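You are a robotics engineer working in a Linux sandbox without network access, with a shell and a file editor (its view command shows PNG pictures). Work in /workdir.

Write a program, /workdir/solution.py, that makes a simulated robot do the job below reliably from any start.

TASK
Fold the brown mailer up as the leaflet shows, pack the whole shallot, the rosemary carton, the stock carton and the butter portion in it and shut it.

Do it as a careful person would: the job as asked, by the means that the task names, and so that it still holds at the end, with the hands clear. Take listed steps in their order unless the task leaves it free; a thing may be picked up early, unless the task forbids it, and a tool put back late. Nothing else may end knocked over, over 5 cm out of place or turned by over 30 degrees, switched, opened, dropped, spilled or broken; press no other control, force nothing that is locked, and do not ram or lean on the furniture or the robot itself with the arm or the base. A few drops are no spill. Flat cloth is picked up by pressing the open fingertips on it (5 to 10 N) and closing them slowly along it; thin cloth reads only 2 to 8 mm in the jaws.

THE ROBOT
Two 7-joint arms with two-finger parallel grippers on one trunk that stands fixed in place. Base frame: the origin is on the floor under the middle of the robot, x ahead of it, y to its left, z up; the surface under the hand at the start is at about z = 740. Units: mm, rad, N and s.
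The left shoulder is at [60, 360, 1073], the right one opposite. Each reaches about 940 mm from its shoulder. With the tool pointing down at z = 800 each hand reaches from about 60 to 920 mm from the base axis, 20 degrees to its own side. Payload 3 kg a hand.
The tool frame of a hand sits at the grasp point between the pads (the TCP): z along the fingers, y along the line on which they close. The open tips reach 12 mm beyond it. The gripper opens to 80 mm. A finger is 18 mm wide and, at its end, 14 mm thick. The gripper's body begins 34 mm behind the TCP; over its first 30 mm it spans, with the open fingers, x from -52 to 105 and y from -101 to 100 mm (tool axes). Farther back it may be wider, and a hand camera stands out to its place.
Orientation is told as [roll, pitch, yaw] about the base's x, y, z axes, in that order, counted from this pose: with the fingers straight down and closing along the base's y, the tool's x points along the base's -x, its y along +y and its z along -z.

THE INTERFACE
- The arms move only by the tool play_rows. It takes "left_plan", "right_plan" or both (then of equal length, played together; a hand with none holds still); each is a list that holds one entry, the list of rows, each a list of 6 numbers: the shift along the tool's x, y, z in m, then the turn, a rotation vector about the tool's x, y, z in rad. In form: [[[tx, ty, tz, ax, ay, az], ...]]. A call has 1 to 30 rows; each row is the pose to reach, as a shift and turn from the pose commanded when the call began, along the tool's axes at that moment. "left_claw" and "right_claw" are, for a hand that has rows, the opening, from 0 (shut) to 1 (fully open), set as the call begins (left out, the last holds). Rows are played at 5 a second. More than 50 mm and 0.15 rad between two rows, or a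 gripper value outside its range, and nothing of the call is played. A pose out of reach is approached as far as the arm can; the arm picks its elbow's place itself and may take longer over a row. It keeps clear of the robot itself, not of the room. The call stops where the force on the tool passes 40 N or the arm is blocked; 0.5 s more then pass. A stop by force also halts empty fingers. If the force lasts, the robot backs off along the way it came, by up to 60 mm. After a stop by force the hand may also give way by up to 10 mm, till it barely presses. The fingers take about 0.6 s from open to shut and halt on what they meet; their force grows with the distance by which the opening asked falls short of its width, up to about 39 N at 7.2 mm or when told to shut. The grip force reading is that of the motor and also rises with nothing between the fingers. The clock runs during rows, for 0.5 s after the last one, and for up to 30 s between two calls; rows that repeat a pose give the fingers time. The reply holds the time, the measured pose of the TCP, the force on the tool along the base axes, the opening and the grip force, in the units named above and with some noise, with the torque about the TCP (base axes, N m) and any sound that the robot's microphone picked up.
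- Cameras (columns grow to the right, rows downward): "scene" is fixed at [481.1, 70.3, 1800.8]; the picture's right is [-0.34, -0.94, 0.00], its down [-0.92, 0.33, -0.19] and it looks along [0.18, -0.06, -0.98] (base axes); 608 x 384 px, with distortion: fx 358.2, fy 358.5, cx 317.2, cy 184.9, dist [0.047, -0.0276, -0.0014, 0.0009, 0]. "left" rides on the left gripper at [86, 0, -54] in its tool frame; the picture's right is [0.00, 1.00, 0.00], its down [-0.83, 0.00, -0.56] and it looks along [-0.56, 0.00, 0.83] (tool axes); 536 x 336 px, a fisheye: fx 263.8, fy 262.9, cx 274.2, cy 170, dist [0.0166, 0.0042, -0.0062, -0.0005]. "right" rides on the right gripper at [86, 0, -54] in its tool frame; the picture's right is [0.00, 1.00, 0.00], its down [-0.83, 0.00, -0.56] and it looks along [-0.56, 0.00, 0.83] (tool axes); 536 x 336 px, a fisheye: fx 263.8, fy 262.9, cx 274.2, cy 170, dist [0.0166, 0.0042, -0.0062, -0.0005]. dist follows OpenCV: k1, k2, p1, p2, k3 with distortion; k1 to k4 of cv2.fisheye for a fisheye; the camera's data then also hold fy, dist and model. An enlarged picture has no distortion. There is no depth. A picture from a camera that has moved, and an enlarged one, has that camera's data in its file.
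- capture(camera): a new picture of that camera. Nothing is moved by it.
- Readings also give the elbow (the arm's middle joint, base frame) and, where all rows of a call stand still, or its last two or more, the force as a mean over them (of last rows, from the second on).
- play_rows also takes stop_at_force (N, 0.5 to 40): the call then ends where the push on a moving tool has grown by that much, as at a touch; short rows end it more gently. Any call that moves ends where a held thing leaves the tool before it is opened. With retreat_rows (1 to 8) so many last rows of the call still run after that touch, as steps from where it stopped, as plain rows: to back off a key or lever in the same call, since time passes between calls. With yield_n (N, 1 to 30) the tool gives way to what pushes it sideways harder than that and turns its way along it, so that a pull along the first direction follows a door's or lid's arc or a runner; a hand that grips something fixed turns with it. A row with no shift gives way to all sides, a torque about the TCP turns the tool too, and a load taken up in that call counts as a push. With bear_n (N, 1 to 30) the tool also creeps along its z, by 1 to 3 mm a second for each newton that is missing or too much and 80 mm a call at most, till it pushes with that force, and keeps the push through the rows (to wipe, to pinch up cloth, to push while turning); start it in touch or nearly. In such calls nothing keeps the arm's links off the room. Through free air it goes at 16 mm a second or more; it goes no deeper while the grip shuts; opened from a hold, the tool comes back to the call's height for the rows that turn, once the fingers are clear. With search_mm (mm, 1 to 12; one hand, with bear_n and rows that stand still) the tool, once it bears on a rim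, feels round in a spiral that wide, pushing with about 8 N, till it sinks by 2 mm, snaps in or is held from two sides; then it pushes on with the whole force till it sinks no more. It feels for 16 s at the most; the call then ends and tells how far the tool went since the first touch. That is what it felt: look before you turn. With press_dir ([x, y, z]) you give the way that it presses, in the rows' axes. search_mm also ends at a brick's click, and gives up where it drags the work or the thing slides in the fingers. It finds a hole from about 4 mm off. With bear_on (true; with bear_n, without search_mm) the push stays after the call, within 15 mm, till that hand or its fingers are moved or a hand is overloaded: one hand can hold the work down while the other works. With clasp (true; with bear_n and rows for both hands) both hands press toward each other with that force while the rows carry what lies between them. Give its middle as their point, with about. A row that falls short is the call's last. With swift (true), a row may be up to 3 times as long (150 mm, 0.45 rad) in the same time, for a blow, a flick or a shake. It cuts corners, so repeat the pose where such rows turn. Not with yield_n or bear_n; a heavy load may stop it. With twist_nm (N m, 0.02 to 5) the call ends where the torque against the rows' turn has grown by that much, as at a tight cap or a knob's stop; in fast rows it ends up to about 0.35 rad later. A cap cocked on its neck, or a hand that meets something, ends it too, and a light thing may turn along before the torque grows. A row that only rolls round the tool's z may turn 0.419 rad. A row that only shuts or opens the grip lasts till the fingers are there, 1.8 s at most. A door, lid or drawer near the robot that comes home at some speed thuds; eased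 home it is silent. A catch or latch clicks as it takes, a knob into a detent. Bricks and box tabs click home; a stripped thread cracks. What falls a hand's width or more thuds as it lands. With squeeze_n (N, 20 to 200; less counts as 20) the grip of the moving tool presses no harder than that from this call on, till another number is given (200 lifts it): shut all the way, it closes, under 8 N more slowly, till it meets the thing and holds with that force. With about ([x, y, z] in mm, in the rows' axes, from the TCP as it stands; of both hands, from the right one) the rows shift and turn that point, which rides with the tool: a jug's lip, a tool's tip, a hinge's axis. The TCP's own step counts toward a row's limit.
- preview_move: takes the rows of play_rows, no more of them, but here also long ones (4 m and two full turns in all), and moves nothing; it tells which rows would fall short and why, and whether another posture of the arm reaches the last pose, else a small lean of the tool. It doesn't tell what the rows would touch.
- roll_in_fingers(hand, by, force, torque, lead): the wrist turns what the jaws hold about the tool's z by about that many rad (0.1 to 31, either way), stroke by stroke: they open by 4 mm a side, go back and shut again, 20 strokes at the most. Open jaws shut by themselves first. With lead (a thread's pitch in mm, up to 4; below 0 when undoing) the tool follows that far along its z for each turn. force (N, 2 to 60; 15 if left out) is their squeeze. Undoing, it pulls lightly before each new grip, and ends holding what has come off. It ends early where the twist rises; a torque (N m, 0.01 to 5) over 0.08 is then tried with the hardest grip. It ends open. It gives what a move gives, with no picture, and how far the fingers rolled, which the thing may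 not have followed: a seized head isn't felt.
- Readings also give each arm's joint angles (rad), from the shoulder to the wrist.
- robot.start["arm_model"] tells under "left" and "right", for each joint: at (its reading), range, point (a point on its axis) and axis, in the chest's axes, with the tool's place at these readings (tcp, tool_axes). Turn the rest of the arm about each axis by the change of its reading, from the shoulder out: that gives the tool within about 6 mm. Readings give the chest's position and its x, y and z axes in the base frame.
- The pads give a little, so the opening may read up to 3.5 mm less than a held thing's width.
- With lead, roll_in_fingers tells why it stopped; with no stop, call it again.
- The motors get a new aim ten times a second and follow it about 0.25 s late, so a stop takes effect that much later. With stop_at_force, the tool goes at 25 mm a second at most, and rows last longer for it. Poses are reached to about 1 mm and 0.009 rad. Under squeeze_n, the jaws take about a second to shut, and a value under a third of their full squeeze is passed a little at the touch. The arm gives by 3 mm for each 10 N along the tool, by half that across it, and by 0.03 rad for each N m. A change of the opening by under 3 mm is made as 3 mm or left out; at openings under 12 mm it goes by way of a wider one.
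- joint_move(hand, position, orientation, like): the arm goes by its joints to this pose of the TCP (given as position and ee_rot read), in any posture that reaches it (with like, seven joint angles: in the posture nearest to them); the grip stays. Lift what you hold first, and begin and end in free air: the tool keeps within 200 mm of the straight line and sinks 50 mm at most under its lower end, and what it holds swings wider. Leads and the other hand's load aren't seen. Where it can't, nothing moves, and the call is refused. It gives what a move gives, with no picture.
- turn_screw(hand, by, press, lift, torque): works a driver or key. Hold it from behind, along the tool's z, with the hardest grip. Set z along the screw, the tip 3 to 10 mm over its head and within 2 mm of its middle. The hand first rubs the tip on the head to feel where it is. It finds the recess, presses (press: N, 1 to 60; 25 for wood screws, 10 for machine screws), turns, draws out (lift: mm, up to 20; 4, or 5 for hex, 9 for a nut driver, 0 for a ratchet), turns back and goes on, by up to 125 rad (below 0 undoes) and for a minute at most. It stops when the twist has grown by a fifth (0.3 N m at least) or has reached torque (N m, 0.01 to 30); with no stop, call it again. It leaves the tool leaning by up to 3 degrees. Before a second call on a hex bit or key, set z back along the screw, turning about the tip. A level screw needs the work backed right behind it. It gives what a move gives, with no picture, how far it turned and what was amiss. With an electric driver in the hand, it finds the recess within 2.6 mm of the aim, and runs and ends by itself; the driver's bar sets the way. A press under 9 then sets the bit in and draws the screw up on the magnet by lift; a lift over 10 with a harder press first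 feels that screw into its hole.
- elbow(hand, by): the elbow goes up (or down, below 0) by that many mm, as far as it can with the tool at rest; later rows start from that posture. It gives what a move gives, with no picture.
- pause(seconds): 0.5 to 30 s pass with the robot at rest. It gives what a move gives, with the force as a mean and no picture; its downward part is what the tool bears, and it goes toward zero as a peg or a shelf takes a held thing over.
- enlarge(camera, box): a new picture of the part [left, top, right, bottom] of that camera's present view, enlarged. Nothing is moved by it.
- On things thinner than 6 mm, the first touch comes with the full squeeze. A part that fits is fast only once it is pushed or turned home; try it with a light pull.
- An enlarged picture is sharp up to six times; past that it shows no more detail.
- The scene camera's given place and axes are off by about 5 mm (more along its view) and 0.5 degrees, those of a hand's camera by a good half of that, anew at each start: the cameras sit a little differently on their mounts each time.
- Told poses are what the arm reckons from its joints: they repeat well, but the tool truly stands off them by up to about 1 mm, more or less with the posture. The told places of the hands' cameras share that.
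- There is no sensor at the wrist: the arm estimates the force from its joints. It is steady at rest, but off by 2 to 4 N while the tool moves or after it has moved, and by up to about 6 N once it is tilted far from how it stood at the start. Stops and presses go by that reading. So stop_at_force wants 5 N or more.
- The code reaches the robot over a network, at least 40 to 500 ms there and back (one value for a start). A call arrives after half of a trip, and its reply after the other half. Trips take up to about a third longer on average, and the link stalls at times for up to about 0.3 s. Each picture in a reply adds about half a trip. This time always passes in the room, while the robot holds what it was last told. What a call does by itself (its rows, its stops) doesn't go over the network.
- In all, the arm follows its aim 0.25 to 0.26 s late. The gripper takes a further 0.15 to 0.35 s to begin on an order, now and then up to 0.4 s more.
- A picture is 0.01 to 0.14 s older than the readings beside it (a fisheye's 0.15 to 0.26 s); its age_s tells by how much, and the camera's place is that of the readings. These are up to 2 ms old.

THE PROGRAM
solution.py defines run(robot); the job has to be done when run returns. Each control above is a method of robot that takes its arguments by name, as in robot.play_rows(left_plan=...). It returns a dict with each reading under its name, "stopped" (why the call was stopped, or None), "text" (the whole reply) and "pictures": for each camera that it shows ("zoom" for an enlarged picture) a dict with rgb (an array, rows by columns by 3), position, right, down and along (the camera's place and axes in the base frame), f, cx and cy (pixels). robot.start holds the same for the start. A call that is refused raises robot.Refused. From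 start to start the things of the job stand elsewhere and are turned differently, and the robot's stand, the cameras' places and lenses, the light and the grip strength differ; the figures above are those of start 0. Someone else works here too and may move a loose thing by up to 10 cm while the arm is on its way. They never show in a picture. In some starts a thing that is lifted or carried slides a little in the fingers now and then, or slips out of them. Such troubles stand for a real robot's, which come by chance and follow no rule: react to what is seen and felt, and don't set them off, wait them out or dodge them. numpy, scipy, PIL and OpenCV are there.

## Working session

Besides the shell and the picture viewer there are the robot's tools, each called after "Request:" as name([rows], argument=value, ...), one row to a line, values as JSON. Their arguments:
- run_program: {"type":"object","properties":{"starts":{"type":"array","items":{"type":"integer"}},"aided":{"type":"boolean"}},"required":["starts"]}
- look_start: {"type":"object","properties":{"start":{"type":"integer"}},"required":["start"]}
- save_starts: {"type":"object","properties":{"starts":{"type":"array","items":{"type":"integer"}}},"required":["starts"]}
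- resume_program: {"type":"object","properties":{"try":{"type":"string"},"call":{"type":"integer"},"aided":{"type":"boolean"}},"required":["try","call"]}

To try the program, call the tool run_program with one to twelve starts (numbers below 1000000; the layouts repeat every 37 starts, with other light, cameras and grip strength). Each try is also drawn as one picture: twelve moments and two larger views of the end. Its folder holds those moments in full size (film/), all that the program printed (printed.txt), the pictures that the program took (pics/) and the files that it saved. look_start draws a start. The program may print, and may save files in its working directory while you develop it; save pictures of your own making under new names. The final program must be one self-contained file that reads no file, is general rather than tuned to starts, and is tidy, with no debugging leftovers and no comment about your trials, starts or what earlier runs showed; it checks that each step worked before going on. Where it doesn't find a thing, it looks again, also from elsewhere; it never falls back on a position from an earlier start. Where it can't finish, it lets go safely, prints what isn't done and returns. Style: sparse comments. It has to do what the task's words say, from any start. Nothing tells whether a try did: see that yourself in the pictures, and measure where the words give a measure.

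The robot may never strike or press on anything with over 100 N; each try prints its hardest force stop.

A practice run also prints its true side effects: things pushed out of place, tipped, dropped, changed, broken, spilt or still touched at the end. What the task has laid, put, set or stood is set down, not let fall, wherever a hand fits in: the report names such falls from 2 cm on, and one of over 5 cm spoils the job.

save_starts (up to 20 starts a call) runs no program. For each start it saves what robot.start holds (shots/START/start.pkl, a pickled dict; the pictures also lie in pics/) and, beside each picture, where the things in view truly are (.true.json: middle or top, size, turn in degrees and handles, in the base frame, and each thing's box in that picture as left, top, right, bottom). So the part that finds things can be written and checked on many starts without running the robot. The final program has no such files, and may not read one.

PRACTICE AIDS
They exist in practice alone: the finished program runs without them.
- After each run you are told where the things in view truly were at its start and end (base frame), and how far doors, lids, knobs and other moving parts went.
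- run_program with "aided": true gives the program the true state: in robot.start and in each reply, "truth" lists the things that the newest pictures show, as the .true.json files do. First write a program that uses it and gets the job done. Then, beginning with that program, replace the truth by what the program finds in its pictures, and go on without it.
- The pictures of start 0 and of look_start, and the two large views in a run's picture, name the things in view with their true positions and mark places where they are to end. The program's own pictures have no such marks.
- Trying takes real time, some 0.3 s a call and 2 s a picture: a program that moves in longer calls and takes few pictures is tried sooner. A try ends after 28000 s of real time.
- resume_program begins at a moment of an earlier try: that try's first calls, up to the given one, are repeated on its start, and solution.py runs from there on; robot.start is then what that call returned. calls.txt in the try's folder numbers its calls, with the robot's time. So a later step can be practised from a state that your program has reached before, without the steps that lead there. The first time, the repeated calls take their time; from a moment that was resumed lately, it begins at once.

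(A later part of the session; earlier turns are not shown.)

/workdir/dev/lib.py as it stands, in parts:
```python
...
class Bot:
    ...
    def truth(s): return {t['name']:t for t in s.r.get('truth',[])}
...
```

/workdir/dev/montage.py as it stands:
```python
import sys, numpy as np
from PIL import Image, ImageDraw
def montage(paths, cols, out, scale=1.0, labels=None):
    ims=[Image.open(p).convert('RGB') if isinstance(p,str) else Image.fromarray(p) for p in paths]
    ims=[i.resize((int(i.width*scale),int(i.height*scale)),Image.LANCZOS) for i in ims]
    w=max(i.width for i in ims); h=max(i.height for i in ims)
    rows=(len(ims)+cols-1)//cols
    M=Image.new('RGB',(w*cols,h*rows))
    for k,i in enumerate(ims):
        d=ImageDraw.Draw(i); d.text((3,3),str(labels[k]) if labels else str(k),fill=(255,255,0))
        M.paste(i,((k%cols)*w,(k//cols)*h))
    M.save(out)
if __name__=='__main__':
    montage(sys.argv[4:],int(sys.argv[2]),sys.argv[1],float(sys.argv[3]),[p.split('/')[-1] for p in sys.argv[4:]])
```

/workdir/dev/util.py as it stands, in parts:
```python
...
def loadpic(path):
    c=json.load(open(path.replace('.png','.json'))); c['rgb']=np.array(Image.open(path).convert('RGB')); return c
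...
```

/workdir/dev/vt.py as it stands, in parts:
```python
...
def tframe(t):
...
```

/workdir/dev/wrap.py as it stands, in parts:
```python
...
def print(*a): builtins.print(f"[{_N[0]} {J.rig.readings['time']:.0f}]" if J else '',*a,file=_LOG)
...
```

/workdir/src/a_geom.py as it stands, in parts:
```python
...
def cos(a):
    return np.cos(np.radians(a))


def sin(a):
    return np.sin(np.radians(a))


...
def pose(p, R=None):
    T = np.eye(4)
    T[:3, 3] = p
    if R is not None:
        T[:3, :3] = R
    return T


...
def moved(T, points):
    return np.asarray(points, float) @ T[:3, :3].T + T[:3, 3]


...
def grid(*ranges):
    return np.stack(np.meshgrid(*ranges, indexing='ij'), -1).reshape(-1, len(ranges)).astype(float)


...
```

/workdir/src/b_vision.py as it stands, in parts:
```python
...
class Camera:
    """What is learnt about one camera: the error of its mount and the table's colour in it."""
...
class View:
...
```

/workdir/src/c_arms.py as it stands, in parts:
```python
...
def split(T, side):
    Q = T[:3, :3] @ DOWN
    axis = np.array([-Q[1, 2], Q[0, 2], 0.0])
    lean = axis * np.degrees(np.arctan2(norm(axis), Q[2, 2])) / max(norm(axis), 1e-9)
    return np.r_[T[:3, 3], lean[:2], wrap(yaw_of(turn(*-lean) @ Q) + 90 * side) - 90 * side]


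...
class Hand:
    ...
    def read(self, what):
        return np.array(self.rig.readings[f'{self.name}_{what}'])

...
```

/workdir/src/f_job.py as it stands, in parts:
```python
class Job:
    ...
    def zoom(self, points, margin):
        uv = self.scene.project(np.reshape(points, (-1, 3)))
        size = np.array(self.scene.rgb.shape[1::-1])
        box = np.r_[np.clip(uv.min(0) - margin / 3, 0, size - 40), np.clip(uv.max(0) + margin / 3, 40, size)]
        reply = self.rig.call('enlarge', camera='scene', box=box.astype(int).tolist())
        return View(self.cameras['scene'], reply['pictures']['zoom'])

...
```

Request:
run_program(starts=[5,14,31,4], aided=true)

```text
start 5: the program ran to its end; ended at 1206 s after 526 calls; force stops 0; side effects: none; picture: runs/074_start5/film.png
truly, at the start (base frame, mm): brown mailer middle [613.0, 9.0, 742.0], turned -172.0 degrees; whole shallot middle [640.0, 304.0, 755.0], turned -166.0 degrees; brown mailer inside top [614.0, 5.0, 743.0], turned -172.0 degrees; rosemary carton middle [480.0, 249.0, 751.0], turned -50.0 degrees; stock carton middle [588.0, -419.0, 751.0], turned 68.0 degrees; butter portion middle [448.0, -336.0, 751.0], turned 58.0 degrees; brown mailer right lid wing middle [523.0, -208.0, 742.0], turned to 0.0 degrees (shut 90.0, open 0.0); brown mailer front wall middle [599.0, 108.0, 742.0], turned to -0.0 degrees (shut 90.0, open 0.0); brown mailer lid middle [642.0, -189.0, 742.0], turned to -0.0 degrees (shut 90.0, open 0.0); brown mailer tuck flap middle [655.0, -283.0, 742.0], turned to 0.0 degrees (shut 90.0, open 0.0); brown mailer left front ear middle [734.0, 126.0, 742.0], turned to -0.0 degrees (shut 90.0, open 0.0); brown mailer right back ear middle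 [493.0, -109.0, 742.0], turned to -0.0 degrees (shut 90.0, open 0.0); brown mailer right front ear middle [465.0, 88.0, 742.0], turned to -0.0 degrees (shut 90.0, open 0.0); brown mailer back wall middle [628.0, -91.0, 742.0], turned to 0.0 degrees (shut 90.0, open 0.0); brown mailer left outer wall middle [752.0, 29.0, 742.0], turned to 0.0 degrees (shut 90.0, open 0.0); brown mailer right outer wall middle [475.0, -11.0, 742.0], turned to 0.0 degrees (shut 90.0, open 0.0)
truly, at the end (base frame, mm): brown mailer middle [480.0, 1.0, 741.0], turned -91.0 degrees; whole shallot middle [619.0, 363.0, 755.0], turned -180.0 degrees; brown mailer inside top [484.0, 1.0, 743.0], turned -91.0 degrees; rosemary carton middle [500.0, 375.0, 751.0], turned 0.0 degrees; stock carton middle [588.0, -419.0, 751.0], turned 68.0 degrees; butter portion middle [476.0, -377.0, 751.0], turned 0.0 degrees; brown mailer right lid wing middle [549.0, -121.0, 874.0], turned to -0.2 degrees (shut 90.0, open 0.0); brown mailer left lid wing middle [555.0, 120.0, 874.0], turned to 0.0 degrees (shut 90.0, open 0.0); brown mailer left inner wall middle [485.0, 211.0, 742.0], turned to -0.1 degrees (shut 90.0, open 0.0); brown mailer right wall top middle [477.0, -104.0, 805.0], turned to 85.4 degrees (shut 90.0, open 0.0); brown mailer left wall top middle [484.0, 176.0, 742.0], turned to -0.1 degrees (shut 90.0, open 0.0); brown mailer right outer wall middle [477.0, -107.0, 773.0], turned to 89.6 degrees (shut 90.0, open 0.0); brown mailer left front ear middle [444.0, 112.0, 772.0], turned to 80.5 degrees (shut 90.0, open 0.0); brown mailer right inner wall middle [478.0, -100.0, 774.0], turned to 93.9 degrees (shut 90.0, open 0.0); brown mailer right front ear middle [439.0, -103.0, 772.0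], turned to 89.6 degrees (shut 90.0, open 0.0); brown mailer right back ear middle [516.0, -105.0, 772.0], turned to 89.6 degrees (shut 90.0, open 0.0)
truly, parts that move: brown mailer right lid wing turns from 90 (shut) to 0 (open) degrees: 0 at the start, -0.5 to 0.1 on the way, -0.2 at the end; brown mailer front wall turns from 90 (shut) to 0 (open) degrees: -0 at the start, -0 to 126 on the way, 89.7 at the end; brown mailer lid turns from 90 (shut) to 0 (open) degrees: -0 at the start, -1 to 1.6 on the way, -0.3 at the end; brown mailer tuck flap turns from 90 (shut) to 0 (open) degrees: 0 at the start, -0.1 to 0 on the way, -0 at the end; brown mailer left front ear turns from 90 (shut) to 0 (open) degrees: -0 at the start, -0 to 136.8 on the way, 80.5 at the end; brown mailer right back ear turns from 90 (shut) to 0 (open) degrees: -0 at the start, -0 to 137.7 on the way, 89.6 at the end; brown mailer right front ear turns from 90 (shut) to 0 (open) degrees: -0 at the start, -0 to 135.1 on the way, 89.6 at the end; brown mailer back wall turns from 90 (shut) to 0 (open) degrees: 0 at the start, 0 to 136.3 on the way, 88.7 at the end

start 14: the program ran to its end; ended at 1502 s after 726 calls; force stops 5, the hardest at 40 N; side effects: none; picture: runs/074_start14/film.png
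truly, at the start (base frame, mm): brown mailer middle [524.0, 27.0, 742.0], turned -34.0 degrees; whole shallot middle [514.0, 466.0, 755.0], turned 119.0 degrees; brown mailer inside top [526.0, 30.0, 743.0], turned -34.0 degrees; rosemary carton middle [400.0, 329.0, 751.0], turned 86.0 degrees; stock carton middle [542.0, -242.0, 751.0], turned 177.0 degrees; butter portion middle [343.0, -152.0, 751.0], turned 111.0 degrees; brown mailer right front ear middle [580.0, -132.0, 742.0], turned to -0.0 degrees (shut 90.0, open 0.0); brown mailer front wall middle [467.0, -56.0, 742.0], turned to -0.0 degrees (shut 90.0, open 0.0); brown mailer right outer wall middle [639.0, -53.0, 742.0], turned to 0.0 degrees (shut 90.0, open 0.0); brown mailer right wall top middle [668.0, -72.0, 742.0], turned to -0.0 degrees (shut 90.0, open 0.0); brown mailer right inner wall middle [696.0, -92.0, 742.0], turned to -0.0 degrees (shut 90.0, open 0.0); brown mailer left lid wing middle [538.0, 261.0, 742.0], turned to 0.0 degrees (shut 90.0, open 0.0); brown mailer left back ear middle [468.0, 185.0, 742.0], turned to -0.0 degrees (shut 90.0, open 0.0); brown mailer right back ear middle [692.0, 31.0, 742.0], turned to -0.0 degrees (shut 90.0, open 0.0); brown mailer left inner wall middle [351.0, 145.0, 742.0], turned to -0.0 degrees (shut 90.0, open 0.0); brown mailer left wall top middle [380.0, 126.0, 742.0], turned to -0.0 degrees (shut 90.0, open 0.0)
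truly, at the end (base frame, mm): brown mailer middle [509.0, -3.0, 741.0], turned -97.0 degrees; whole shallot middle [514.0, 466.0, 755.0], turned 119.0 degrees; brown mailer inside top [513.0, -3.0, 743.0], turned -97.0 degrees; rosemary carton middle [440.0, 377.0, 751.0], turned 0.0 degrees; stock carton middle [500.0, -364.0, 751.0], turned 180.0 degrees; butter portion middle [608.0, -376.0, 751.0], turned -180.0 degrees; brown mailer right lid wing middle [624.0, -139.0, 858.0], turned to 0.0 degrees (shut 90.0, open 0.0); brown mailer right wall top middle [488.0, -167.0, 773.0], turned to 55.2 degrees (shut 90.0, open 0.0); rosemary seedling middle [455.0, -520.0, 791.0], turned -90.0 degrees; brown mailer left inner wall middle [536.0, 205.0, 742.0], turned to -0.1 degrees (shut 90.0, open 0.0); brown mailer right inner wall middle [492.0, -138.0, 765.0], turned to 119.2 degrees (shut 90.0, open 0.0); purple basil seedling middle [550.0, -520.0, 791.0], turned -90.0 degrees; brown mailer right outer wall middle [492.0, -138.0, 755.0], turned to 26.1 degrees (shut 90.0, open 0.0); brown mailer left front ear middle [478.0, 113.0, 778.0], turned to 78.7 degrees (shut 90.0, open 0.0); brown mailer right back ear middle [551.0, -115.0, 783.0], turned to 86.9 degrees (shut 90.0, open 0.0); golden thyme seedling middle [360.0, -520.0, 791.0], turned -90.0 degrees
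truly, parts that move: brown mailer right front ear turns from 90 (shut) to 0 (open) degrees: -0 at the start, -0 to 135.1 on the way, 92.3 at the end; brown mailer front wall turns from 90 (shut) to 0 (open) degrees: -0 at the start, -0 to 126.3 on the way, 77.4 at the end; brown mailer right outer wall turns from 90 (shut) to 0 (open) degrees: 0 at the start, -1.1 to 90.8 on the way, 26.1 at the end; brown mailer right wall top turns from 90 (shut) to 0 (open) degrees: -0 at the start, -0 to 65.6 on the way, 55.2 at the end; brown mailer right inner wall turns from 90 (shut) to 0 (open) degrees: -0 at the start, -0 to 122.1 on the way, 119.2 at the end; brown mailer left lid wing turns from 90 (shut) to 0 (open) degrees: 0 at the start, 0 to 0.1 on the way, 0 at the end; brown mailer left back ear turns from 90 (shut) to 0 (open) degrees: -0 at the start, -0 to 140 on the way, 81.9 at the end; brown mailer right back ear turns from 90 (shut) to 0 (open) degrees: -0 at the start, -0 to 140.2 on the way, 86.9 at the end

start 31: the program ran to its end; ended at 935 s after 442 calls; force stops 1, the hardest at 40 N; side effects: none; picture: runs/074_start31/film.png
truly, at the start (base frame, mm): brown mailer middle [613.0, -25.0, 742.0], turned 99.0 degrees; whole shallot middle [332.0, 275.0, 755.0], turned 87.0 degrees; brown mailer inside top [609.0, -25.0, 743.0], turned 99.0 degrees; rosemary carton middle [529.0, 357.0, 751.0], turned -64.0 degrees; stock carton middle [556.0, -434.0, 751.0], turned 50.0 degrees; butter portion middle [460.0, -317.0, 751.0], turned 158.0 degrees; brown mailer left inner wall middle [644.0, -231.0, 742.0], turned to -0.0 degrees (shut 90.0, open 0.0); brown mailer left wall top middle [639.0, -198.0, 742.0], turned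 to -0.0 degrees (shut 90.0, open 0.0); brown mailer left outer wall middle [634.0, -163.0, 742.0], turned to 0.0 degrees (shut 90.0, open 0.0); brown mailer left back ear middle [535.0, -174.0, 742.0], turned to -0.0 degrees (shut 90.0, open 0.0); brown mailer left front ear middle [731.0, -144.0, 742.0], turned to -0.0 degrees (shut 90.0, open 0.0); brown mailer right wall top middle [587.0, 148.0, 742.0], turned to -0.0 degrees (shut 90.0, open 0.0); brown mailer right inner wall middle [582.0, 182.0, 742.0], turned to -0.0 degrees (shut 90.0, open 0.0); brown mailer left lid wing middle [432.0, -174.0, 742.0], turned to 0.0 degrees (shut 90.0, open 0.0); brown mailer right back ear middle [494.0, 95.0, 742.0], turned to -0.0 degrees (shut 90.0, open 0.0); brown mailer right outer wall middle [592.0, 114.0, 742.0], turned to 0.0 degrees (shut 90.0, open 0.0)
truly, at the end (base frame, mm): brown mailer middle [486.0, -3.0, 741.0], turned -93.0 degrees; whole shallot middle [407.0, 364.0, 755.0], turned 4.0 degrees; brown mailer inside top [490.0, -3.0, 743.0], turned -93.0 degrees; rosemary carton middle [509.0, 376.0, 751.0], turned 1.0 degrees; stock carton middle [556.0, -434.0, 751.0], turned 50.0 degrees; butter portion middle [488.0, -377.0, 751.0], turned -180.0 degrees; brown mailer right lid wing middle [551.0, -127.0, 874.0], turned to 0.1 degrees (shut 90.0, open 0.0); brown mailer left lid wing middle [564.0, 114.0, 874.0], turned to 0.1 degrees (shut 90.0, open 0.0); brown mailer right wall top middle [480.0, -108.0, 805.0], turned to 81.4 degrees (shut 90.0, open 0.0); brown mailer left wall top middle [492.0, 102.0, 805.0], turned to 80.4 degrees (shut 90.0, open 0.0); brown mailer right outer wall middle [480.0, -111.0, 773.0], turned to 89.6 degrees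 (shut 90.0, open 0.0); decaf pod middle [432.0, 520.0, 762.0], turned 60.0 degrees; brown mailer right inner wall middle [480.0, -104.0, 774.0], turned to 97.9 degrees (shut 90.0, open 0.0); brown mailer left outer wall middle [492.0, 106.0, 773.0], turned to 89.6 degrees (shut 90.0, open 0.0); brown mailer tuck flap middle [559.0, -7.0, 967.0], turned to -0.0 degrees (shut 90.0, open 0.0); brown mailer left inner wall middle [491.0, 99.0, 775.0], turned to 98.9 degrees (shut 90.0, open 0.0)
truly, parts that move: brown mailer left inner wall turns from 90 (shut) to 0 (open) degrees: -0 at the start, -0 to 119 on the way, 98.9 at the end; brown mailer left wall top turns from 90 (shut) to 0 (open) degrees: -0 at the start, -0.1 to 98.5 on the way, 80.4 at the end; brown mailer left outer wall turns from 90 (shut) to 0 (open) degrees: 0 at the start, 0 to 90.4 on the way, 89.6 at the end; brown mailer left back ear turns from 90 (shut) to 0 (open) degrees: -0 at the start, -0 to 144.3 on the way, 89.6 at the end; brown mailer left front ear turns from 90 (shut) to 0 (open) degrees: -0 at the start, -0 to 137.7 on the way, 89.6 at the end; brown mailer right wall top turns from 90 (shut) to 0 (open) degrees: -0 at the start, -0.1 to 82.8 on the way, 81.4 at the end; brown mailer right inner wall turns from 90 (shut) to 0 (open) degrees: -0 at the start, -0 to 120.3 on the way, 97.9 at the end; brown mailer left lid wing turns from 90 (shut) to 0 (open) degrees: 0 at the start, 0 to 0.1 on the way, 0.1 at the end

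start 4: the program ran to its end; ended at 119 s after 92 calls; force stops 0; side effects: none; picture: runs/074_start4/film.png
truly, at the start (base frame, mm): brown mailer middle [421.0, -80.0, 742.0], turned -77.0 degrees; whole shallot middle [297.0, 252.0, 755.0], turned 99.0 degrees; brown mailer inside top [425.0, -79.0, 743.0], turned -77.0 degrees; rosemary carton middle [579.0, 259.0, 751.0], turned 64.0 degrees; stock carton middle [351.0, -477.0, 751.0], turned 61.0 degrees; butter portion middle [484.0, -396.0, 751.0], turned 87.0 degrees; brown mailer left back ear middle [488.0, 75.0, 742.0], turned to -0.0 degrees (shut 90.0, open 0.0); brown mailer left outer wall middle [390.0, 56.0, 742.0], turned to 0.0 degrees (shut 90.0, open 0.0); brown mailer left wall top middle [382.0, 90.0, 742.0], turned to -0.0 degrees (shut 90.0, open 0.0); brown mailer left lid wing middle [591.0, 82.0, 742.0], turned to 0.0 degrees (shut 90.0, open 0.0); brown mailer left inner wall middle [374.0, 124.0, 742.0], turned to -0.0 degrees (shut 90.0, open 0.0); brown mailer right inner wall middle [468.0, -284.0, 742.0], turned to -0.0 degrees (shut 90.0, open 0.0); brown mailer back wall middle [519.0, -58.0, 742.0], turned to 0.0 degrees (shut 90.0, open 0.0); brown mailer right wall top middle [460.0, -251.0, 742.0], turned to -0.0 degrees (shut 90.0, open 0.0); brown mailer right outer wall middle [452.0, -217.0, 742.0], turned to 0.0 degrees (shut 90.0, open 0.0); brown mailer right front ear middle [355.0, -235.0, 742.0], turned to -0.0 degrees (shut 90.0, open 0.0)
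truly, at the end (base frame, mm): brown mailer middle [421.0, -80.0, 742.0], turned -77.0 degrees; whole shallot middle [297.0, 252.0, 755.0], turned 99.0 degrees; brown mailer inside top [425.0, -79.0, 743.0], turned -77.0 degrees; rosemary carton middle [498.0, 376.0, 751.0], turned 0.0 degrees; stock carton middle [351.0, -477.0, 751.0], turned 61.0 degrees; butter portion middle [484.0, -396.0, 751.0], turned 87.0 degrees; brown mailer right inner wall middle [468.0, -284.0, 742.0], turned to -0.0 degrees (shut 90.0, open 0.0); brown mailer right wall top middle [460.0, -251.0, 742.0], turned to -0.0 degrees (shut 90.0, open 0.0); decaf pod middle [382.0, 420.0, 762.0], turned 60.0 degrees; brown mailer right outer wall middle [452.0, -217.0, 742.0], turned to 0.0 degrees (shut 90.0, open 0.0); brown mailer right front ear middle [355.0, -235.0, 742.0], turned to -0.0 degrees (shut 90.0, open 0.0); brown mailer right back ear middle [548.0, -191.0, 742.0], turned to -0.0 degrees (shut 90.0, open 0.0); dark roast pod middle [300.0, 420.0, 762.0], turned -40.0 degrees; dark roast pod middle [382.0, 500.0, 762.0], turned 10.0 degrees; green tower tier middle [520.0, 515.0, 752.0], turned -93.0 degrees; brown mailer left inner wall middle [374.0, 124.0, 742.0], turned to -0.0 degrees (shut 90.0, open 0.0)
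truly, parts that move: brown mailer left back ear turns from 90 (shut) to 0 (open) degrees: -0 at the start, -0 to -0 on the way, -0 at the end; brown mailer left outer wall turns from 90 (shut) to 0 (open) degrees: 0 at the start, 0 to 0 on the way, 0 at the end; brown mailer left wall top turns from 90 (shut) to 0 (open) degrees: -0 at the start, -0 to -0 on the way, -0 at the end; brown mailer left lid wing turns from 90 (shut) to 0 (open) degrees: 0 at the start, 0 to 0 on the way, 0 at the end; brown mailer left inner wall turns from 90 (shut) to 0 (open) degrees: -0 at the start, -0 to -0 on the way, -0 at the end; brown mailer right inner wall turns from 90 (shut) to 0 (open) degrees: -0 at the start, -0 to -0 on the way, -0 at the end; brown mailer back wall turns from 90 (shut) to 0 (open) degrees: 0 at the start, 0 to 0 on the way, 0 at the end; brown mailer right wall top turns from 90 (shut) to 0 (open) degrees: -0 at the start, -0 to -0 on the way, -0 at the end
```

```bash
cd /workdir; cat /tmp/mall.txt | grep -v "^slack q4"; echo; cut -c1-175 runs/074_start5/log.txt
```

```text
7 Trouble: the stock is out of reach
7 Trouble: the stock is out of reach
7 Trouble: the stock is out of reach
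7 Trouble: the stock is out of reach
7 FAILED raise the front wall the stock is out of reach
1 Trouble: the shallot is out of reach
1 Trouble: the shallot is out of reach
1 Trouble: the shallot is out of reach
1 Trouble: the shallot is out of reach
1 FAILED raise the front wall the shallot is out of reach
4 Trouble: the shallot is out of reach
4 Trouble: the shallot is out of reach
4 Trouble: the shallot is out of reach
4 Trouble: the shallot is out of reach
4 FAILED raise the front wall the shallot is out of reach
10 Trouble: the stock is out of reach
10 Trouble: the stock is out of reach
10 Trouble: the stock is out of reach
10 Trouble: the stock is out of reach
10 FAILED raise the front wall the stock is out of reach
clash @set_down:214<park:236 12:-5 
start 7 start 1 start 4 start 10 start 12 start 32 

[0 0] == 0 find the mailer and the groceries
[11 13]    ok cpu6 real52 (613 8 188) err(-0.3 0.7 -0.0) 
[11 13] == 1 raise the front wall
[13 33]   item rosemary (480 250 129) w45 sc1.00 err(-0.4 0.6 -1)
[24 57]   item shallot (641 305 13) w34 sc1.00 err(0.9 0.9 -1)
[37 83]   item butter (447 -336 58) w38 sc1.00 err(-0.7 0.4 0)
[55 120]   obs confirm:1217<raise_front:1370 sh0.98 n158 sp0.7 (612 8 188) err(1.4 0.4 0.3) 
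[68 160]   obs check:1222<raise_front:1379 sh0.99 n220 sp0.4 (614 9 188) err(0.4 -0.4 -0.1) front=54/55
[76 178]    ok cpu12 real389 (614 9 188) err(0.4 -0.2 -0.1) front=54/55
[76 178] == 2 raise the back wall
[84 193]   obs confirm:1217<pinch:1412 sh1.00 n360 sp0.6 (615 9 188) err(-0.9 -0.2 -0.1) front=56/55
[95 220]   obs raise_back:1455 sh0.98 n218 sp1.0 (479 120 180) err(-0.6 -0.4 -0.2) front=57/55
[103 237]   obs confirm:1217<pinch:1412 sh0.95 n289 sp0.6 (479 120 180) err(-0.7 -0.9 -0.1) front=57/55
[113 252]   obs confirm:1217<raise_back:1470 sh0.99 n257 sp0.6 (478 120 180) err(0.6 -0.0 -0.0) front=53/55
[133 331]   obs check:1222<raise_back:1485 sh0.97 n221 sp0.8 (477 120 179) err(0.1 -1.2 -0.1) front=76/74 back=60/61
[133 331]    ok cpu6 real824 (477 120 179) err(0.1 -1.2 -0.1) front=76/74 back=60/61
[133 331] == 3 fold in a front ear
[141 347]   obs confirm:1217<pinch:1412 sh0.96 n149 sp0.8 (477 121 179) err(0.3 -1.9 -0.1) front=75/74 back=61/61
[153 371]   obs centre:1507<hold:1514 sh0.97 n314 sp0.4 (481 -0 -90) err(0.7 -3.5 0.1) front=78/74 back=63/65
[158 376]   obs confirm:1217<pinch:1412 sh0.97 n279 sp0.5 (484 -0 -90) err(0.2 -0.7 -0.0) front=74/74 back=65/65
[165 387]   obs confirm:1217<hold:1522 sh0.97 n208 sp0.6 (483 -0 -90) err(1.1 -1.1 -0.0) front=91/90 back=65/66
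[174 415]   obs check:1222<fold_ear:1549 sh0.92 n208 sp0.6 (483 0 -90) err(1.1 -0.9 -0.3) front=91/90 back=65/66 Lfe=84/81
[174 415]    ok cpu2 real1067 (483 0 -90) err(1.1 -0.9 -0.3) front=91/90 back=65/66 Lfe=84/81
[174 415] == 4 fold in a back ear
[183 445]   obs check:1222<fold_ear:1549 sh0.99 n232 sp0.6 (483 0 -90) err(1.0 -0.7 -0.4) front=90/90 back=69/70 Lfe=83/81 Lbe=78/83
[183 445]    ok cpu1 real1182 (483 0 -90) err(1.0 -0.7 -0.4) front=90/90 back=69/70 Lfe=83/81 Lbe=78/83
[183 445] == 5 fold in a front ear
[196 469]   obs confirm:1217<pinch:1412 sh0.99 n289 sp0.4 (483 1 -90) err(0.5 -0.3 -0.1) front=75/75 back=70/70 Lfe=84/81 Lbe=80/83
[203 479]   obs confirm:1217<hold:1522 sh0.99 n223 sp0.6 (482 1 -90) err(-0.1 -0.6 0.0) front=90/90 back=70/70 Lfe=84/81 Lbe=81/83
[212 507]   obs check:1222<fold_ear:1549 sh0.99 n187 sp0.6 (482 1 -90) err(0.1 -0.3 0.0) front=89/90 back=70/70 Lfe=84/81 Lbe=82/83 Rfe=83/80
[212 507]    ok cpu1 real1391 (482 1 -90) err(0.1 -0.3 0.0) front=89/90 back=70/70 Lfe=84/81 Lbe=82/83 Rfe=83/80
[212 507] == 6 fold in a back ear
[225 543]   obs check:1222<fold_ear:1549 sh1.00 n192 sp0.5 (483 1 -90) err(-0.4 0.1 0.2) front=89/90 back=72/72 Lfe=83/81 Lbe=83/83 Rfe=83/80 Rbe=78/81
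[225 543]    ok cpu0 real1540 (483 1 -90) err(-0.4 0.1 0.2) front=89/90 back=72/72 Lfe=83/81 Lbe=83/83 Rfe=83/80 Rbe=78/81
[225 543] == 7 roll and lock a side wall
[268 649]   ! lock_side:1616<fold_side:1564 heard: click, click
[277 666]   obs check:1222<fold_side:1567 sh0.90 n199 sp0.5 (483 2 -90) err(-0.9 -0.4 -0.2) front=91/90 back=87/88 Lfe=83/81 Lbe=83/83 Rfe=90/90 Rbe=90 Ro=49/90 Rt=88/81 Ri=92
[277 666] Trouble: the crease ('outer', 1) stands at 49 degrees
[285 678]   obs 1793 sh0.96 n430 sp0.4 (483 1 -90) err(0.5 -0.2 -0.1) front=90 back=88 Lfe=83/81 Lbe=84/83 Rfe=89 Rbe=90 Ro=46/90 Rt=92/81 Ri=94/99
[290 685]   obs confirm:1217<pinch:1412 sh0.96 n394 sp0.4 (482 0 -90) err(0.8 -1.5 -0.4) front=90/90 back=87/88 Lfe=82/81 Lbe=84/83 Rfe=86 Rbe=83 Ro=46 Rt=88 Ri=97
[297 694]   obs confirm:1217<hold:1522 sh0.91 n278 sp0.5 (482 1 -91) err(-0.2 -0.3 -0.1) front=91/90 back=87/88 Lfe=82/81 Lbe=85/83 Rfe=84/90 Rbe=81 Ro=45/90 Rt=88/80 Ri=98/99
[357 842]   obs check:1222<fold_side:1567 sh1.00 n204 sp0.5 (482 2 -91) err(-0.1 -0.3 0.3) front=90/90 back=88/88 Lfe=82/81 Lbe=85/82 Rfe=84/90 Rbe=90 Ro=86 Rt=88/85 Ri=92/94
[357 842] Trouble: the tabs have not clicked
[365 853]   obs 1793 sh1.00 n413 sp0.4 (482 1 -91) err(-0.1 -0.3 0.2) front=89 back=88 Lfe=81/81 Lbe=85/82 Rfe=83 Rbe=89 Ro=86/90 Rt=87/85 Ri=92/94
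[370 860]   obs confirm:1217<pinch:1412 sh0.99 n371 sp0.4 (481 1 -91) err(0.3 -1.1 -0.1) front=90/90 back=88/88 Lfe=81/81 Lbe=85/82 Rfe=83 Rbe=84 Ro=87 Rt=86 Ri=93
[377 869]   obs confirm:1217<hold:1522 sh0.99 n179 sp0.5 (481 2 -91) err(-0.6 -0.0 0.1) front=89/90 back=88/88 Lfe=80/81 Lbe=85/82 Rfe=82/90 Rbe=82 Ro=87 Rt=86/85 Ri=93/94
[437 1015]   obs check:1222<fold_side:1567 sh0.99 n182 sp0.5 (481 2 -91) err(-0.6 -0.1 -0.0) front=89/90 back=88/88 Lfe=80/81 Lbe=86/82 Rfe=90/90 Rbe=84 Ro=85 Rt=88/84 Ri=92/9
[437 1015] Trouble: the tabs have not clicked
[445 1027]   obs 1793 sh1.00 n395 sp0.4 (481 1 -91) err(-0.2 -0.1 -0.1) front=89 back=89 Lfe=79/81 Lbe=85/82 Rfe=89 Rbe=83 Ro=86/90 Rt=87/84 Ri=92/96
[450 1034]   obs confirm:1217<pinch:1412 sh0.98 n360 sp0.4 (480 1 -91) err(-0.0 -1.0 -0.2) front=90/90 back=88/88 Lfe=78/81 Lbe=85/82 Rfe=85 Rbe=82 Ro=87 Rt=86 Ri=93
[457 1043]   obs confirm:1217<hold:1522 sh1.00 n190 sp0.5 (480 2 -91) err(-0.9 -0.3 0.1) front=89/90 back=89/88 Lfe=78/81 Lbe=86/82 Rfe=83/90 Rbe=81 Ro=86 Rt=86/84 Ri=93/96
[491 1124]   ! move:1591<lock_side:1613<fold_side:1564 stopped in row 9 (right hand): the held thing left the tool; the commanded pose is now the measured one
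[520 1193]   obs check:1222<fold_side:1567 sh1.00 n191 sp0.5 (480 2 -91) err(-0.4 0.0 -0.1) front=89/90 back=89/89 Lfe=78/80 Lbe=86/82 Rfe=90/90 Rbe=84 Ro=86 Rt=88/85 Ri=92/94
[520 1193] Trouble: the tabs have not clicked
[526 1205] Trouble: the tabs have not clicked
[526 1205] NOT DONE roll and lock a side wall
```

```bash
cd /workdir && cat > dev/lg.sh <<'E'
#!/bin/bash
# lg.sh run start [from-call] [width]
awk -v a=${3:-0} '{n=substr($1,2)+0; if(n>=a) print}' /workdir/runs/$1*_start$2/log.txt | sed -E 's/[a-z_]+:[0-9]+<//g; s/ the commanded pose.*//' | cut -c1-${4:-150}
E
cat > dev/tb.sh <<'E'
#!/bin/bash
# troubles of a run
for d in /workdir/runs/$1*; do echo "# ${d##*/}"; grep -E "Trouble|DONE|  ! |Traceback|Error" $d/log.txt | sed -E 's/<[a-z_<>]+:[0-9]+//2g; s/ the commanded pose.*//' | cut -c1-${2:-130} | head -${3:-14}; done
E
chmod +x dev/*.sh; dev/lg.sh 074 14 | grep -v -E "==|  ok" | awk 'NR<=45' | cut -c1-135; dev/tb.sh 074_start31 130 20; dev/lg.sh 074 31 | grep -E "item|shove|raise_front" | head -12
```

```text
[11 10]   item shallot (515 461 119) w34 sc1.00 err(1.3 -4.6 -0)
[13 30]   item stock (542 -243 177) w34 sc1.00 err(0.4 -0.7 -0)
[27 55]   item rosemary (400 329 86) w45 sc1.00 err(-0.3 -0.3 0)
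[42 82]   item butter (344 -151 111) w38 sc1.00 err(1.0 0.6 0)
[68 132]   obs raise_front:1370 sh0.98 n128 sp0.7 (523 28 326) err(-2.0 0.5 0.2) 
[70 136]   ! raise_front:1372 stops so far: 1, the hardest at 40 N / stopped in row 5 (right hand): the force on the tool passed its li
[70 136] Trouble: stopped in row 5 (right hand): the force on the tool passed its limit at 40 N (the readings are from after the stop);
[73 140]   ! withdraw:1142 stops so far: 2, the hardest at 40 N / stopped in row 1 (right hand): the force on the tool passed its limit
[73 140] Trouble: stopped in row 1 (right hand): the force on the tool passed its limit at 40 N (the readings are from after the stop);
[74 140]   ! withdraw:1144 stops so far: 3, the hardest at 40 N / stopped (right hand): the force on the tool passed its limit at 40 N 
[74 140] Trouble: stopped (right hand): the force on the tool passed its limit at 40 N (the readings are from after the stop);
[78 147]   obs 1793 sh1.00 n365 sp0.4 (523 28 325) err(-0.7 0.1 0.1) 
[92 175]   obs raise_front:1370 sh0.98 n123 sp0.7 (523 29 325) err(-2.3 0.8 -0.0) 
[97 184]   ! raise_front:1372 stops so far: 4, the hardest at 40 N / stopped in row 4 (left hand): the force on the tool passed its lim
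[97 184] Trouble: stopped in row 4 (left hand): the force on the tool passed its limit at 40 N (the readings are from after the stop);
[109 201]   obs 1793 sh1.00 n478 sp0.4 (532 38 325) err(-0.5 0.2 0.1) 
[124 231]   obs raise_front:1370 sh0.96 n130 sp0.6 (531 39 325) err(-2.0 1.1 -0.0) 
[126 235]   ! raise_front:1372 stops so far: 5, the hardest at 40 N / stopped in row 6 (right hand): the force on the tool passed its l
[126 235] Trouble: stopped in row 6 (right hand): the force on the tool passed its limit at 40 N (the readings are from after the stop)
[138 252]   obs 1793 sh1.00 n478 sp0.4 (535 42 325) err(-0.2 0.7 0.4) 
[153 284]   obs raise_front:1370 sh0.96 n131 sp0.6 (534 43 325) err(-1.8 0.9 -0.0) 
[166 320]   obs raise_front:1379 sh0.99 n193 sp0.4 (535 43 325) err(-1.7 0.4 0.0) front=55/55
[184 358]   obs pinch:1412 sh1.00 n395 sp0.6 (538 44 325) err(0.0 2.6 -0.0) front=55/55
[196 387]   obs raise_back:1455 sh1.00 n286 sp0.7 (480 122 -180) err(1.7 -0.5 0.0) front=56/55
[207 404]   obs pinch:1412 sh0.99 n344 sp0.5 (482 121 -180) err(0.0 -0.3 0.1) front=54/55
[214 412]   obs raise_back:1470 sh0.99 n288 sp0.5 (483 121 -180) err(-1.0 -0.3 0.0) front=54/55
[231 480]   obs raise_back:1485 sh0.99 n305 sp0.6 (482 126 -180) err(0.2 -4.5 0.2) front=77/75 back=61/62
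[239 493]   obs pinch:1412 sh1.00 n267 sp0.7 (483 118 -180) err(-0.8 3.5 0.0) front=71/75 back=66/62
[250 513]   obs hold:1514 sh1.00 n271 sp0.5 (486 -1 -91) err(0.2 0.5 0.3) front=70/70 back=65/65
[255 517]   obs pinch:1412 sh0.99 n273 sp0.5 (487 -1 -91) err(-0.0 0.8 0.2) front=70/70 back=65/65
[262 526]   obs hold:1522 sh0.99 n226 sp0.6 (486 -1 -91) err(0.5 -1.0 -0.2) front=91/90 back=66/66
[271 550]   obs fold_ear:1549 sh0.99 n211 sp0.6 (486 -1 -91) err(0.5 -0.8 -0.3) front=92/90 back=66/66 Lfe=81/80
[280 576]   obs fold_ear:1549 sh0.89 n197 sp0.6 (485 -0 -91) err(0.1 -1.6 -0.2) front=92/90 back=71/71 Lfe=81/80 Lbe=72/83
[293 595]   obs pinch:1412 sh0.99 n289 sp0.4 (486 1 -91) err(-0.7 0.5 0.1) front=74/75 back=71/71 Lfe=82/80 Lbe=74/83
[300 603]   obs hold:1522 sh1.00 n171 sp0.6 (488 1 -91) err(-0.0 0.6 -0.1) front=89/90 back=71/71 Lfe=82/80 Lbe=74/83
[309 629]   obs fold_ear:1549 sh1.00 n170 sp0.6 (488 1 -91) err(-0.5 0.6 -0.0) front=89/90 back=71/71 Lfe=82/80 Lbe=75/83 Rfe=83/80
[322 662]   obs fold_ear:1549 sh1.00 n186 sp0.5 (488 0 -91) err(-0.2 0.8 0.1) front=89/90 back=73/73 Lfe=81/80 Lbe=75/83 Rfe=83/80 Rbe=
[350 719]   ! fold_side:1564 stops so far: 5, the hardest at 40 N / stopped in row 2 (right hand): the held thing left the tool;
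[388 804]   obs fold_side:1567 sh0.96 n165 sp0.6 (490 0 -91) err(-2.0 0.9 0.2) front=90/89 back=77/77 Lfe=81/79 Lbe=76/82 Rfe=90/87 Rbe
[388 804] Trouble: the crease ('outer', 1) stands at 50 degrees
[396 814]   obs 1793 sh0.99 n384 sp0.4 (490 -0 -92) err(0.6 -0.7 0.4) front=75 back=74 Lfe=82 Lbe=78 Rfe=90/80 Rbe=90 Ro=53/51 Rt=86/37
[401 818]   obs pinch:1412 sh0.90 n251 sp0.5 (491 1 -93) err(-0.8 0.2 -0.2) front=74/75 back=74/74 Lfe=84/79 Lbe=79/82 Rfe=90/80 Rbe=90
[408 826]   obs hold:1522 sh1.00 n170 sp0.5 (494 0 -93) err(-1.2 0.6 0.1) front=89/89 back=73/73 Lfe=84/79 Lbe=80/82 Rfe=90/86 Rbe=90 R
[558 1187]   obs fold_side:1567 sh0.99 n186 sp0.9 (497 -1 -93) err(0.5 1.0 -0.0) front=88/89 back=70/69 Lfe=84/79 Lbe=81/82 Rfe=90/90 R
[558 1187] Trouble: the crease ('outer', 1) stands at 28 degrees
# 074_start31
[88 201] Trouble: the crease front stands at 10 degrees
[332 764]   ! move:1591<lock_side:1613 heard: click, click
[390 868]   ! move:1591<lock_side:1613 heard: click, click / stops so far: 1, the hardest at 40 N / stopped in row 8 (left hand): 
[390 868] Trouble: stopped in row 8 (left hand): the force on the tool passed its limit at 40 N (the readings are from after the s
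[408 892] Trouble: the mailer is not seen clearly
[422 908] Trouble: the mailer is not seen clearly
[436 925] Trouble: the mailer is not seen clearly
[442 935] Trouble: the mailer is not seen clearly
[442 935] NOT DONE roll and lock a side wall
[11 12]   item shallot (333 271 84) w34 sc1.00 err(1.3 -4.3 -3)
[13 35]   item butter (460 -316 158) w38 sc1.00 err(0.3 1.3 0)
[24 57]   item rosemary (530 356 116) w45 sc1.00 err(1.2 -0.9 0)
[36 82]   item shallot (333 272 83) w34 sc1.00 err(1.2 -3.4 -4)
[49 113]   obs shove:1399 sh0.97 n202 sp0.4 (613 -27 98) err(-1.8 0.0 -0.2) 
[54 123]   obs shove:1404 sh0.98 n185 sp0.3 (495 -44 98) err(-1.0 -0.1 -0.2) 
[72 158]   obs raise_front:1370 sh0.97 n148 sp0.8 (495 -44 98) err(-1.1 0.0 -0.1) 
[88 201]   obs raise_front:1379 sh0.99 n231 sp0.4 (494 -42 98) err(0.3 -0.5 -0.1) front=10/10
[110 249]   obs raise_front:1370 sh0.98 n123 sp0.9 (495 -44 98) err(-1.1 -0.5 -0.1) front=11/10
[126 291]   obs raise_front:1379 sh0.95 n224 sp0.4 (495 -42 98) err(0.0 -1.3 -0.1) front=57/55
```

```bash
cd /workdir && cat > dev/tv.py <<'E'
"""tv.py run start a b hand(l/r/b) [angle keys,...]"""
import sys,json,glob,numpy as np
r,st,a,b,h=sys.argv[1:6]; keys=sys.argv[6].split(',') if len(sys.argv)>6 else []
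for l in open(glob.glob(f'/workdir/runs/{r}*_start{st}/trace.jsonl')[0]):
    d=json.loads(l)
    if not int(a)<=d['n']<=int(b) or d['c'] in('capture','enlarge'): continue
    B=d['box']; x,y,w=(d['tm'] or [B['x'],B['y'],B['yaw']])[:3]; c,s=np.cos(np.radians(w)),np.sin(np.radians(w)); R=np.array([[c,s,0],[-s,c,0],[0,0,1]])
    o=[]
    for H in {'l':['left'],'r':['right'],'b':['left','right']}[h]:
        p=R@(np.array(d[H+'_position'])-[x,y,740]); F=R@d[H+'_wrist_force']; o.append('(%.1f %.1f %.1f) F(%.0f %.0f %.0f) w%.1f'%(*p,*F,d[H+'_grip_width']))
    print(d['n'],'%.0f'%d['time'],d['c'][0]+d['c'][1],d['at'].split('<')[0].split(':')[-1],*o,*[f"{k}={d['ta'][k]:.0f}" for k in keys if k in d['ta']],*(['z%.0f'%d['tm'][3]] if d['tm'] and abs(d['tm'][3]-741.5)>1 else []),'click' if 'click' in d['note'] else '','STOP' if 'stopped' in d['note'] else '')
E
python3 dev/tv.py 074 14 69 70 r front;python3 dev/tv.py 074 14 93 97 l front; python3 dev/tv.py 074 14 125 126 r front; python3 dev/tv.py 074 14 154 162 r front;python3 dev/tv.py 074 31 73 85 l front;  python3 dev/tv.py 074 5 56 63 l front
```

```text
69 134 pl 1384 (-1.8 -152.2 17.5) F(1 -1 2) w0.0 front=0  
70 136 pl 1385 (-1.6 -151.3 12.2) F(0 0 1) w9.9 front=0  STOP
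93 178 pl 1384 (-0.6 12.8 17.6) F(-8 -0 28) w80.0 front=0  
94 180 pl 1385 (-0.4 12.8 17.6) F(-7 0 27) w80.0 front=0  
95 181 pl 1386 (-0.6 13.0 17.6) F(-7 -0 28) w80.0 front=0  
96 183 pl 1387 (-0.6 13.0 17.6) F(-7 -0 27) w80.0 front=0  
97 184 pl 1390 (-0.5 12.1 18.0) F(-1 -0 7) w79.7 front=1  STOP
125 234 pl 1384 (-42.6 -151.7 17.9) F(1 1 1) w0.0 front=0  
126 235 pl 1385 (-42.0 -151.0 12.2) F(1 1 1) w0.0 front=0  STOP
154 287 pl 1384 (-42.4 -152.4 18.4) F(0 -0 0) w0.0 front=0  
155 289 pl 1385 (-42.2 -151.2 12.2) F(1 -2 8) w0.0 front=0  
156 290 pl 1386 (-42.4 -149.5 12.4) F(-0 -1 1) w0.0 front=0  
157 292 pl 1387 (-42.3 -144.5 13.3) F(2 -11 2) w0.0 front=0  
158 297 pl 1390 (-42.4 -130.4 52.8) F(1 -10 0) w0.0 front=39  
159 298 pl 1391 (-42.8 -163.6 57.0) F(-0 -1 -0) w0.0 front=14  
160 300 pl 1373 (-42.5 -154.0 16.1) F(1 0 0) w0.0 front=14  
161 305 pl 1374 (-42.8 -83.1 56.4) F(0 -5 -1) w0.0 front=95  
162 315 pa 1375 (-42.9 -83.0 56.5) F(0 -5 -1) w0.0 front=96  
73 161 pl 1384 (-1.6 -152.0 18.7) F(1 -1 1) w0.0 front=0  
74 164 pl 1385 (-1.9 -152.2 12.3) F(2 0 5) w0.0 front=0  
75 165 pl 1386 (-1.7 -150.3 12.9) F(0 -1 0) w0.0 front=0  
76 167 pl 1387 (-2.0 -142.7 12.9) F(2 -2 0) w0.0 front=0  
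77 168 pl 1387 (-1.4 -141.1 12.9) F(1 -2 -1) w0.0 front=0  
78 170 pl 1387 (-1.2 -139.5 13.1) F(3 -3 1) w0.0 front=0  
79 171 pl 1387 (-1.0 -139.1 13.2) F(3 -6 -1) w0.0 front=0  
80 176 pl 1390 (-2.2 -122.0 49.3) F(0 -0 -2) w0.0 front=9  
81 178 pl 1391 (-1.9 -163.2 57.5) F(0 0 -1) w0.0 front=9  
82 180 pl 1373 (-1.9 -153.4 16.3) F(0 -0 0) w0.0 front=9  
83 185 pl 1374 (-1.1 -82.8 56.6) F(-1 0 0) w0.0 front=10  
84 196 pa 1375 (-1.2 -82.7 56.6) F(-2 0 0) w0.0 front=10  
85 199 pl 1376 (-2.1 -176.0 120.5) F(0 -1 -1) w0.0 front=10  
56 124 pl 1384 (-37.8 -152.7 18.5) F(-0 1 -0) w0.0 front=0  
57 126 pl 1385 (-37.8 -152.9 12.0) F(1 1 5) w0.0 front=0  
58 128 pl 1386 (-37.6 -150.9 12.6) F(1 1 0) w0.0 front=0  
59 130 pl 1387 (-38.0 -145.5 12.8) F(1 -5 0) w0.0 front=0  
60 135 pl 1390 (-38.9 -131.4 52.6) F(-1 -6 0) w0.0 front=39  
61 137 pl 1391 (-37.9 -163.5 57.6) F(-2 2 -0) w0.0 front=15  
62 139 pl 1373 (-37.5 -153.7 16.2) F(-0 0 1) w0.0 front=15  
63 144 pl 1374 (-38.3 -83.2 56.8) F(1 -4 -1) w0.0 front=95  
```

```bash
cd /workdir && python3 dev/tv.py 074 31 72 80 r front; python3 dev/tv.py 074 31 111 122 b front;  python3 - <<'E'
import json
for l in open('/workdir/runs/074_start31/trace.jsonl'):
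    d=json.loads(l)
    if 73<=d['n']<=80: print(d['n'],[round(x,1) for x in d['tm']],d['left_position'],d['left_ee_rot'])
E
ls runs/074_start31/pics | sed -n 18,30p | tr '\n' ' '
```

```text
73 161 pl 1384 (-0.6 12.0 17.6) F(-4 -1 28) w79.6 front=0  
74 164 pl 1385 (-0.7 12.0 17.6) F(-4 -1 28) w79.6 front=0  
75 165 pl 1386 (-0.7 12.0 17.6) F(-4 -1 28) w79.6 front=0  
76 167 pl 1387 (-0.7 12.0 17.6) F(-4 -1 28) w79.6 front=0  
77 168 pl 1387 (-0.7 12.0 17.6) F(-4 -1 28) w79.6 front=0  
78 170 pl 1387 (-0.7 12.0 17.6) F(-4 -1 28) w79.6 front=0  
79 171 pl 1387 (-0.7 12.0 17.6) F(-4 -1 28) w79.6 front=0  
80 176 pl 1390 (-0.9 11.6 17.6) F(-4 -1 28) w79.6 front=9  
111 252 pl 1384 (-1.8 -152.5 18.5) F(-0 -0 -1) w0.0 (-0.5 12.0 17.6) F(-4 -0 28) w79.6 front=10  
112 254 pl 1385 (-1.4 -152.8 12.6) F(2 1 5) w0.0 (-0.5 12.1 17.6) F(-4 -0 28) w79.6 front=10  
113 256 pl 1386 (-2.0 -150.6 12.9) F(-0 -0 0) w0.0 (-0.4 12.0 17.6) F(-4 -1 28) w79.6 front=10  
114 258 pl 1387 (-1.5 -142.6 13.3) F(-0 -1 -1) w0.0 (-0.4 12.0 17.6) F(-4 -1 28) w79.6 front=10  
115 259 pl 1387 (-2.0 -141.5 13.6) F(1 -1 -0) w0.0 (-0.4 12.0 17.6) F(-4 -1 28) w79.6 front=10  
116 260 pl 1387 (-1.8 -139.7 13.6) F(1 -1 -1) w0.0 (-0.6 12.0 17.6) F(-4 -1 28) w79.6 front=10  
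117 262 pl 1387 (-1.8 -139.5 13.4) F(2 -3 0) w0.0 (-0.6 12.1 17.6) F(-4 -0 28) w79.6 front=10  
118 267 pl 1390 (-0.9 -123.7 47.9) F(1 -5 -4) w0.0 (-0.5 12.1 17.6) F(-4 -0 29) w79.6 front=43  
119 269 pl 1391 (-2.0 -163.5 57.0) F(-0 -0 -0) w0.0 (-0.5 12.1 17.6) F(-4 -1 28) w79.6 front=18  
120 270 pl 1373 (-1.9 -153.0 16.3) F(0 -1 0) w0.0 (-0.5 12.1 17.6) F(-3 -1 28) w79.6 front=18  
121 275 pl 1374 (-1.1 -83.7 57.7) F(-0 -5 3) w0.0 (-0.4 12.1 17.6) F(-4 -1 28) w79.6 front=94  
122 286 pa 1375 (-1.2 -83.2 57.6) F(-0 -4 3) w0.0 (-0.6 12.2 17.6) F(-3 -1 28) w79.6 front=95  
73 [494.8, -43.0, 98.4, 741.0] [645.4, -22.3, 758.7] [0.0, 0.0, -1.422]
74 [494.8, -42.8, 98.6, 741.0] [645.6, -22.0, 752.3] [0.0, 0.0, -1.422]
75 [494.8, -42.8, 98.6, 741.0] [643.7, -22.1, 752.9] [0.0, 0.0, -1.422]
76 [494.8, -42.8, 98.6, 741.0] [636.2, -23.5, 752.9] [0.0, 0.0, -1.422]
77 [494.8, -42.8, 98.6, 741.0] [634.5, -23.2, 752.9] [0.0, 0.0, -1.422]
78 [494.8, -42.8, 98.6, 741.0] [632.9, -23.2, 753.1] [0.0, 0.0, -1.422]
79 [494.8, -42.8, 98.6, 741.0] [632.5, -23.1, 753.2] [0.002, 0.0, -1.421]
80 [494.2, -42.6, 98.5, 741.0] [615.2, -26.7, 789.3] [0.0, 0.0, -1.422]
009_right.png 011_left.json 011_left.png 012_right.json 012_right.png 015_right.json 015_right.png 029_left.json 029_left.png 045_left.json 045_left.png 062_left.json 062_left.png 
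```

```bash
cd /workdir && ls runs/074_start31/pics/*.png | sed -n 14,26p | xargs -n1 basename | tr '\n' ' '; python3 - <<'E'
exec(open('/workdir/dev/vt.py').read())
ims=[]
for d,i in (('runs/074_start31',31),('runs/074_start14',14),('runs/074_start5',5)):
    p=sorted(glob.glob(d+'/pics/*zoom.png'))[0]; v=View(Camera('scene'),loadpic(p)); M=tframe(truth(i))
    P=moved(M,grid(np.arange(-60,-160,-.5),np.arange(-190,190,.5),[3])[:,[1,0,2]]).reshape(200,760,3)
    ims.append(np.nan_to_num(v.read(v.picture['rgb'],P)).astype(np.uint8))
montage(ims,1,'/workdir/view/a.png',1)
E
```

```text
045_left.png 062_left.png 063_right.png 068_left.png 069_right.png 090_left.png 091_right.png 110_left.png 111_right.png 123_left.png 124_right.png 136_left.png 137_right.png 
```

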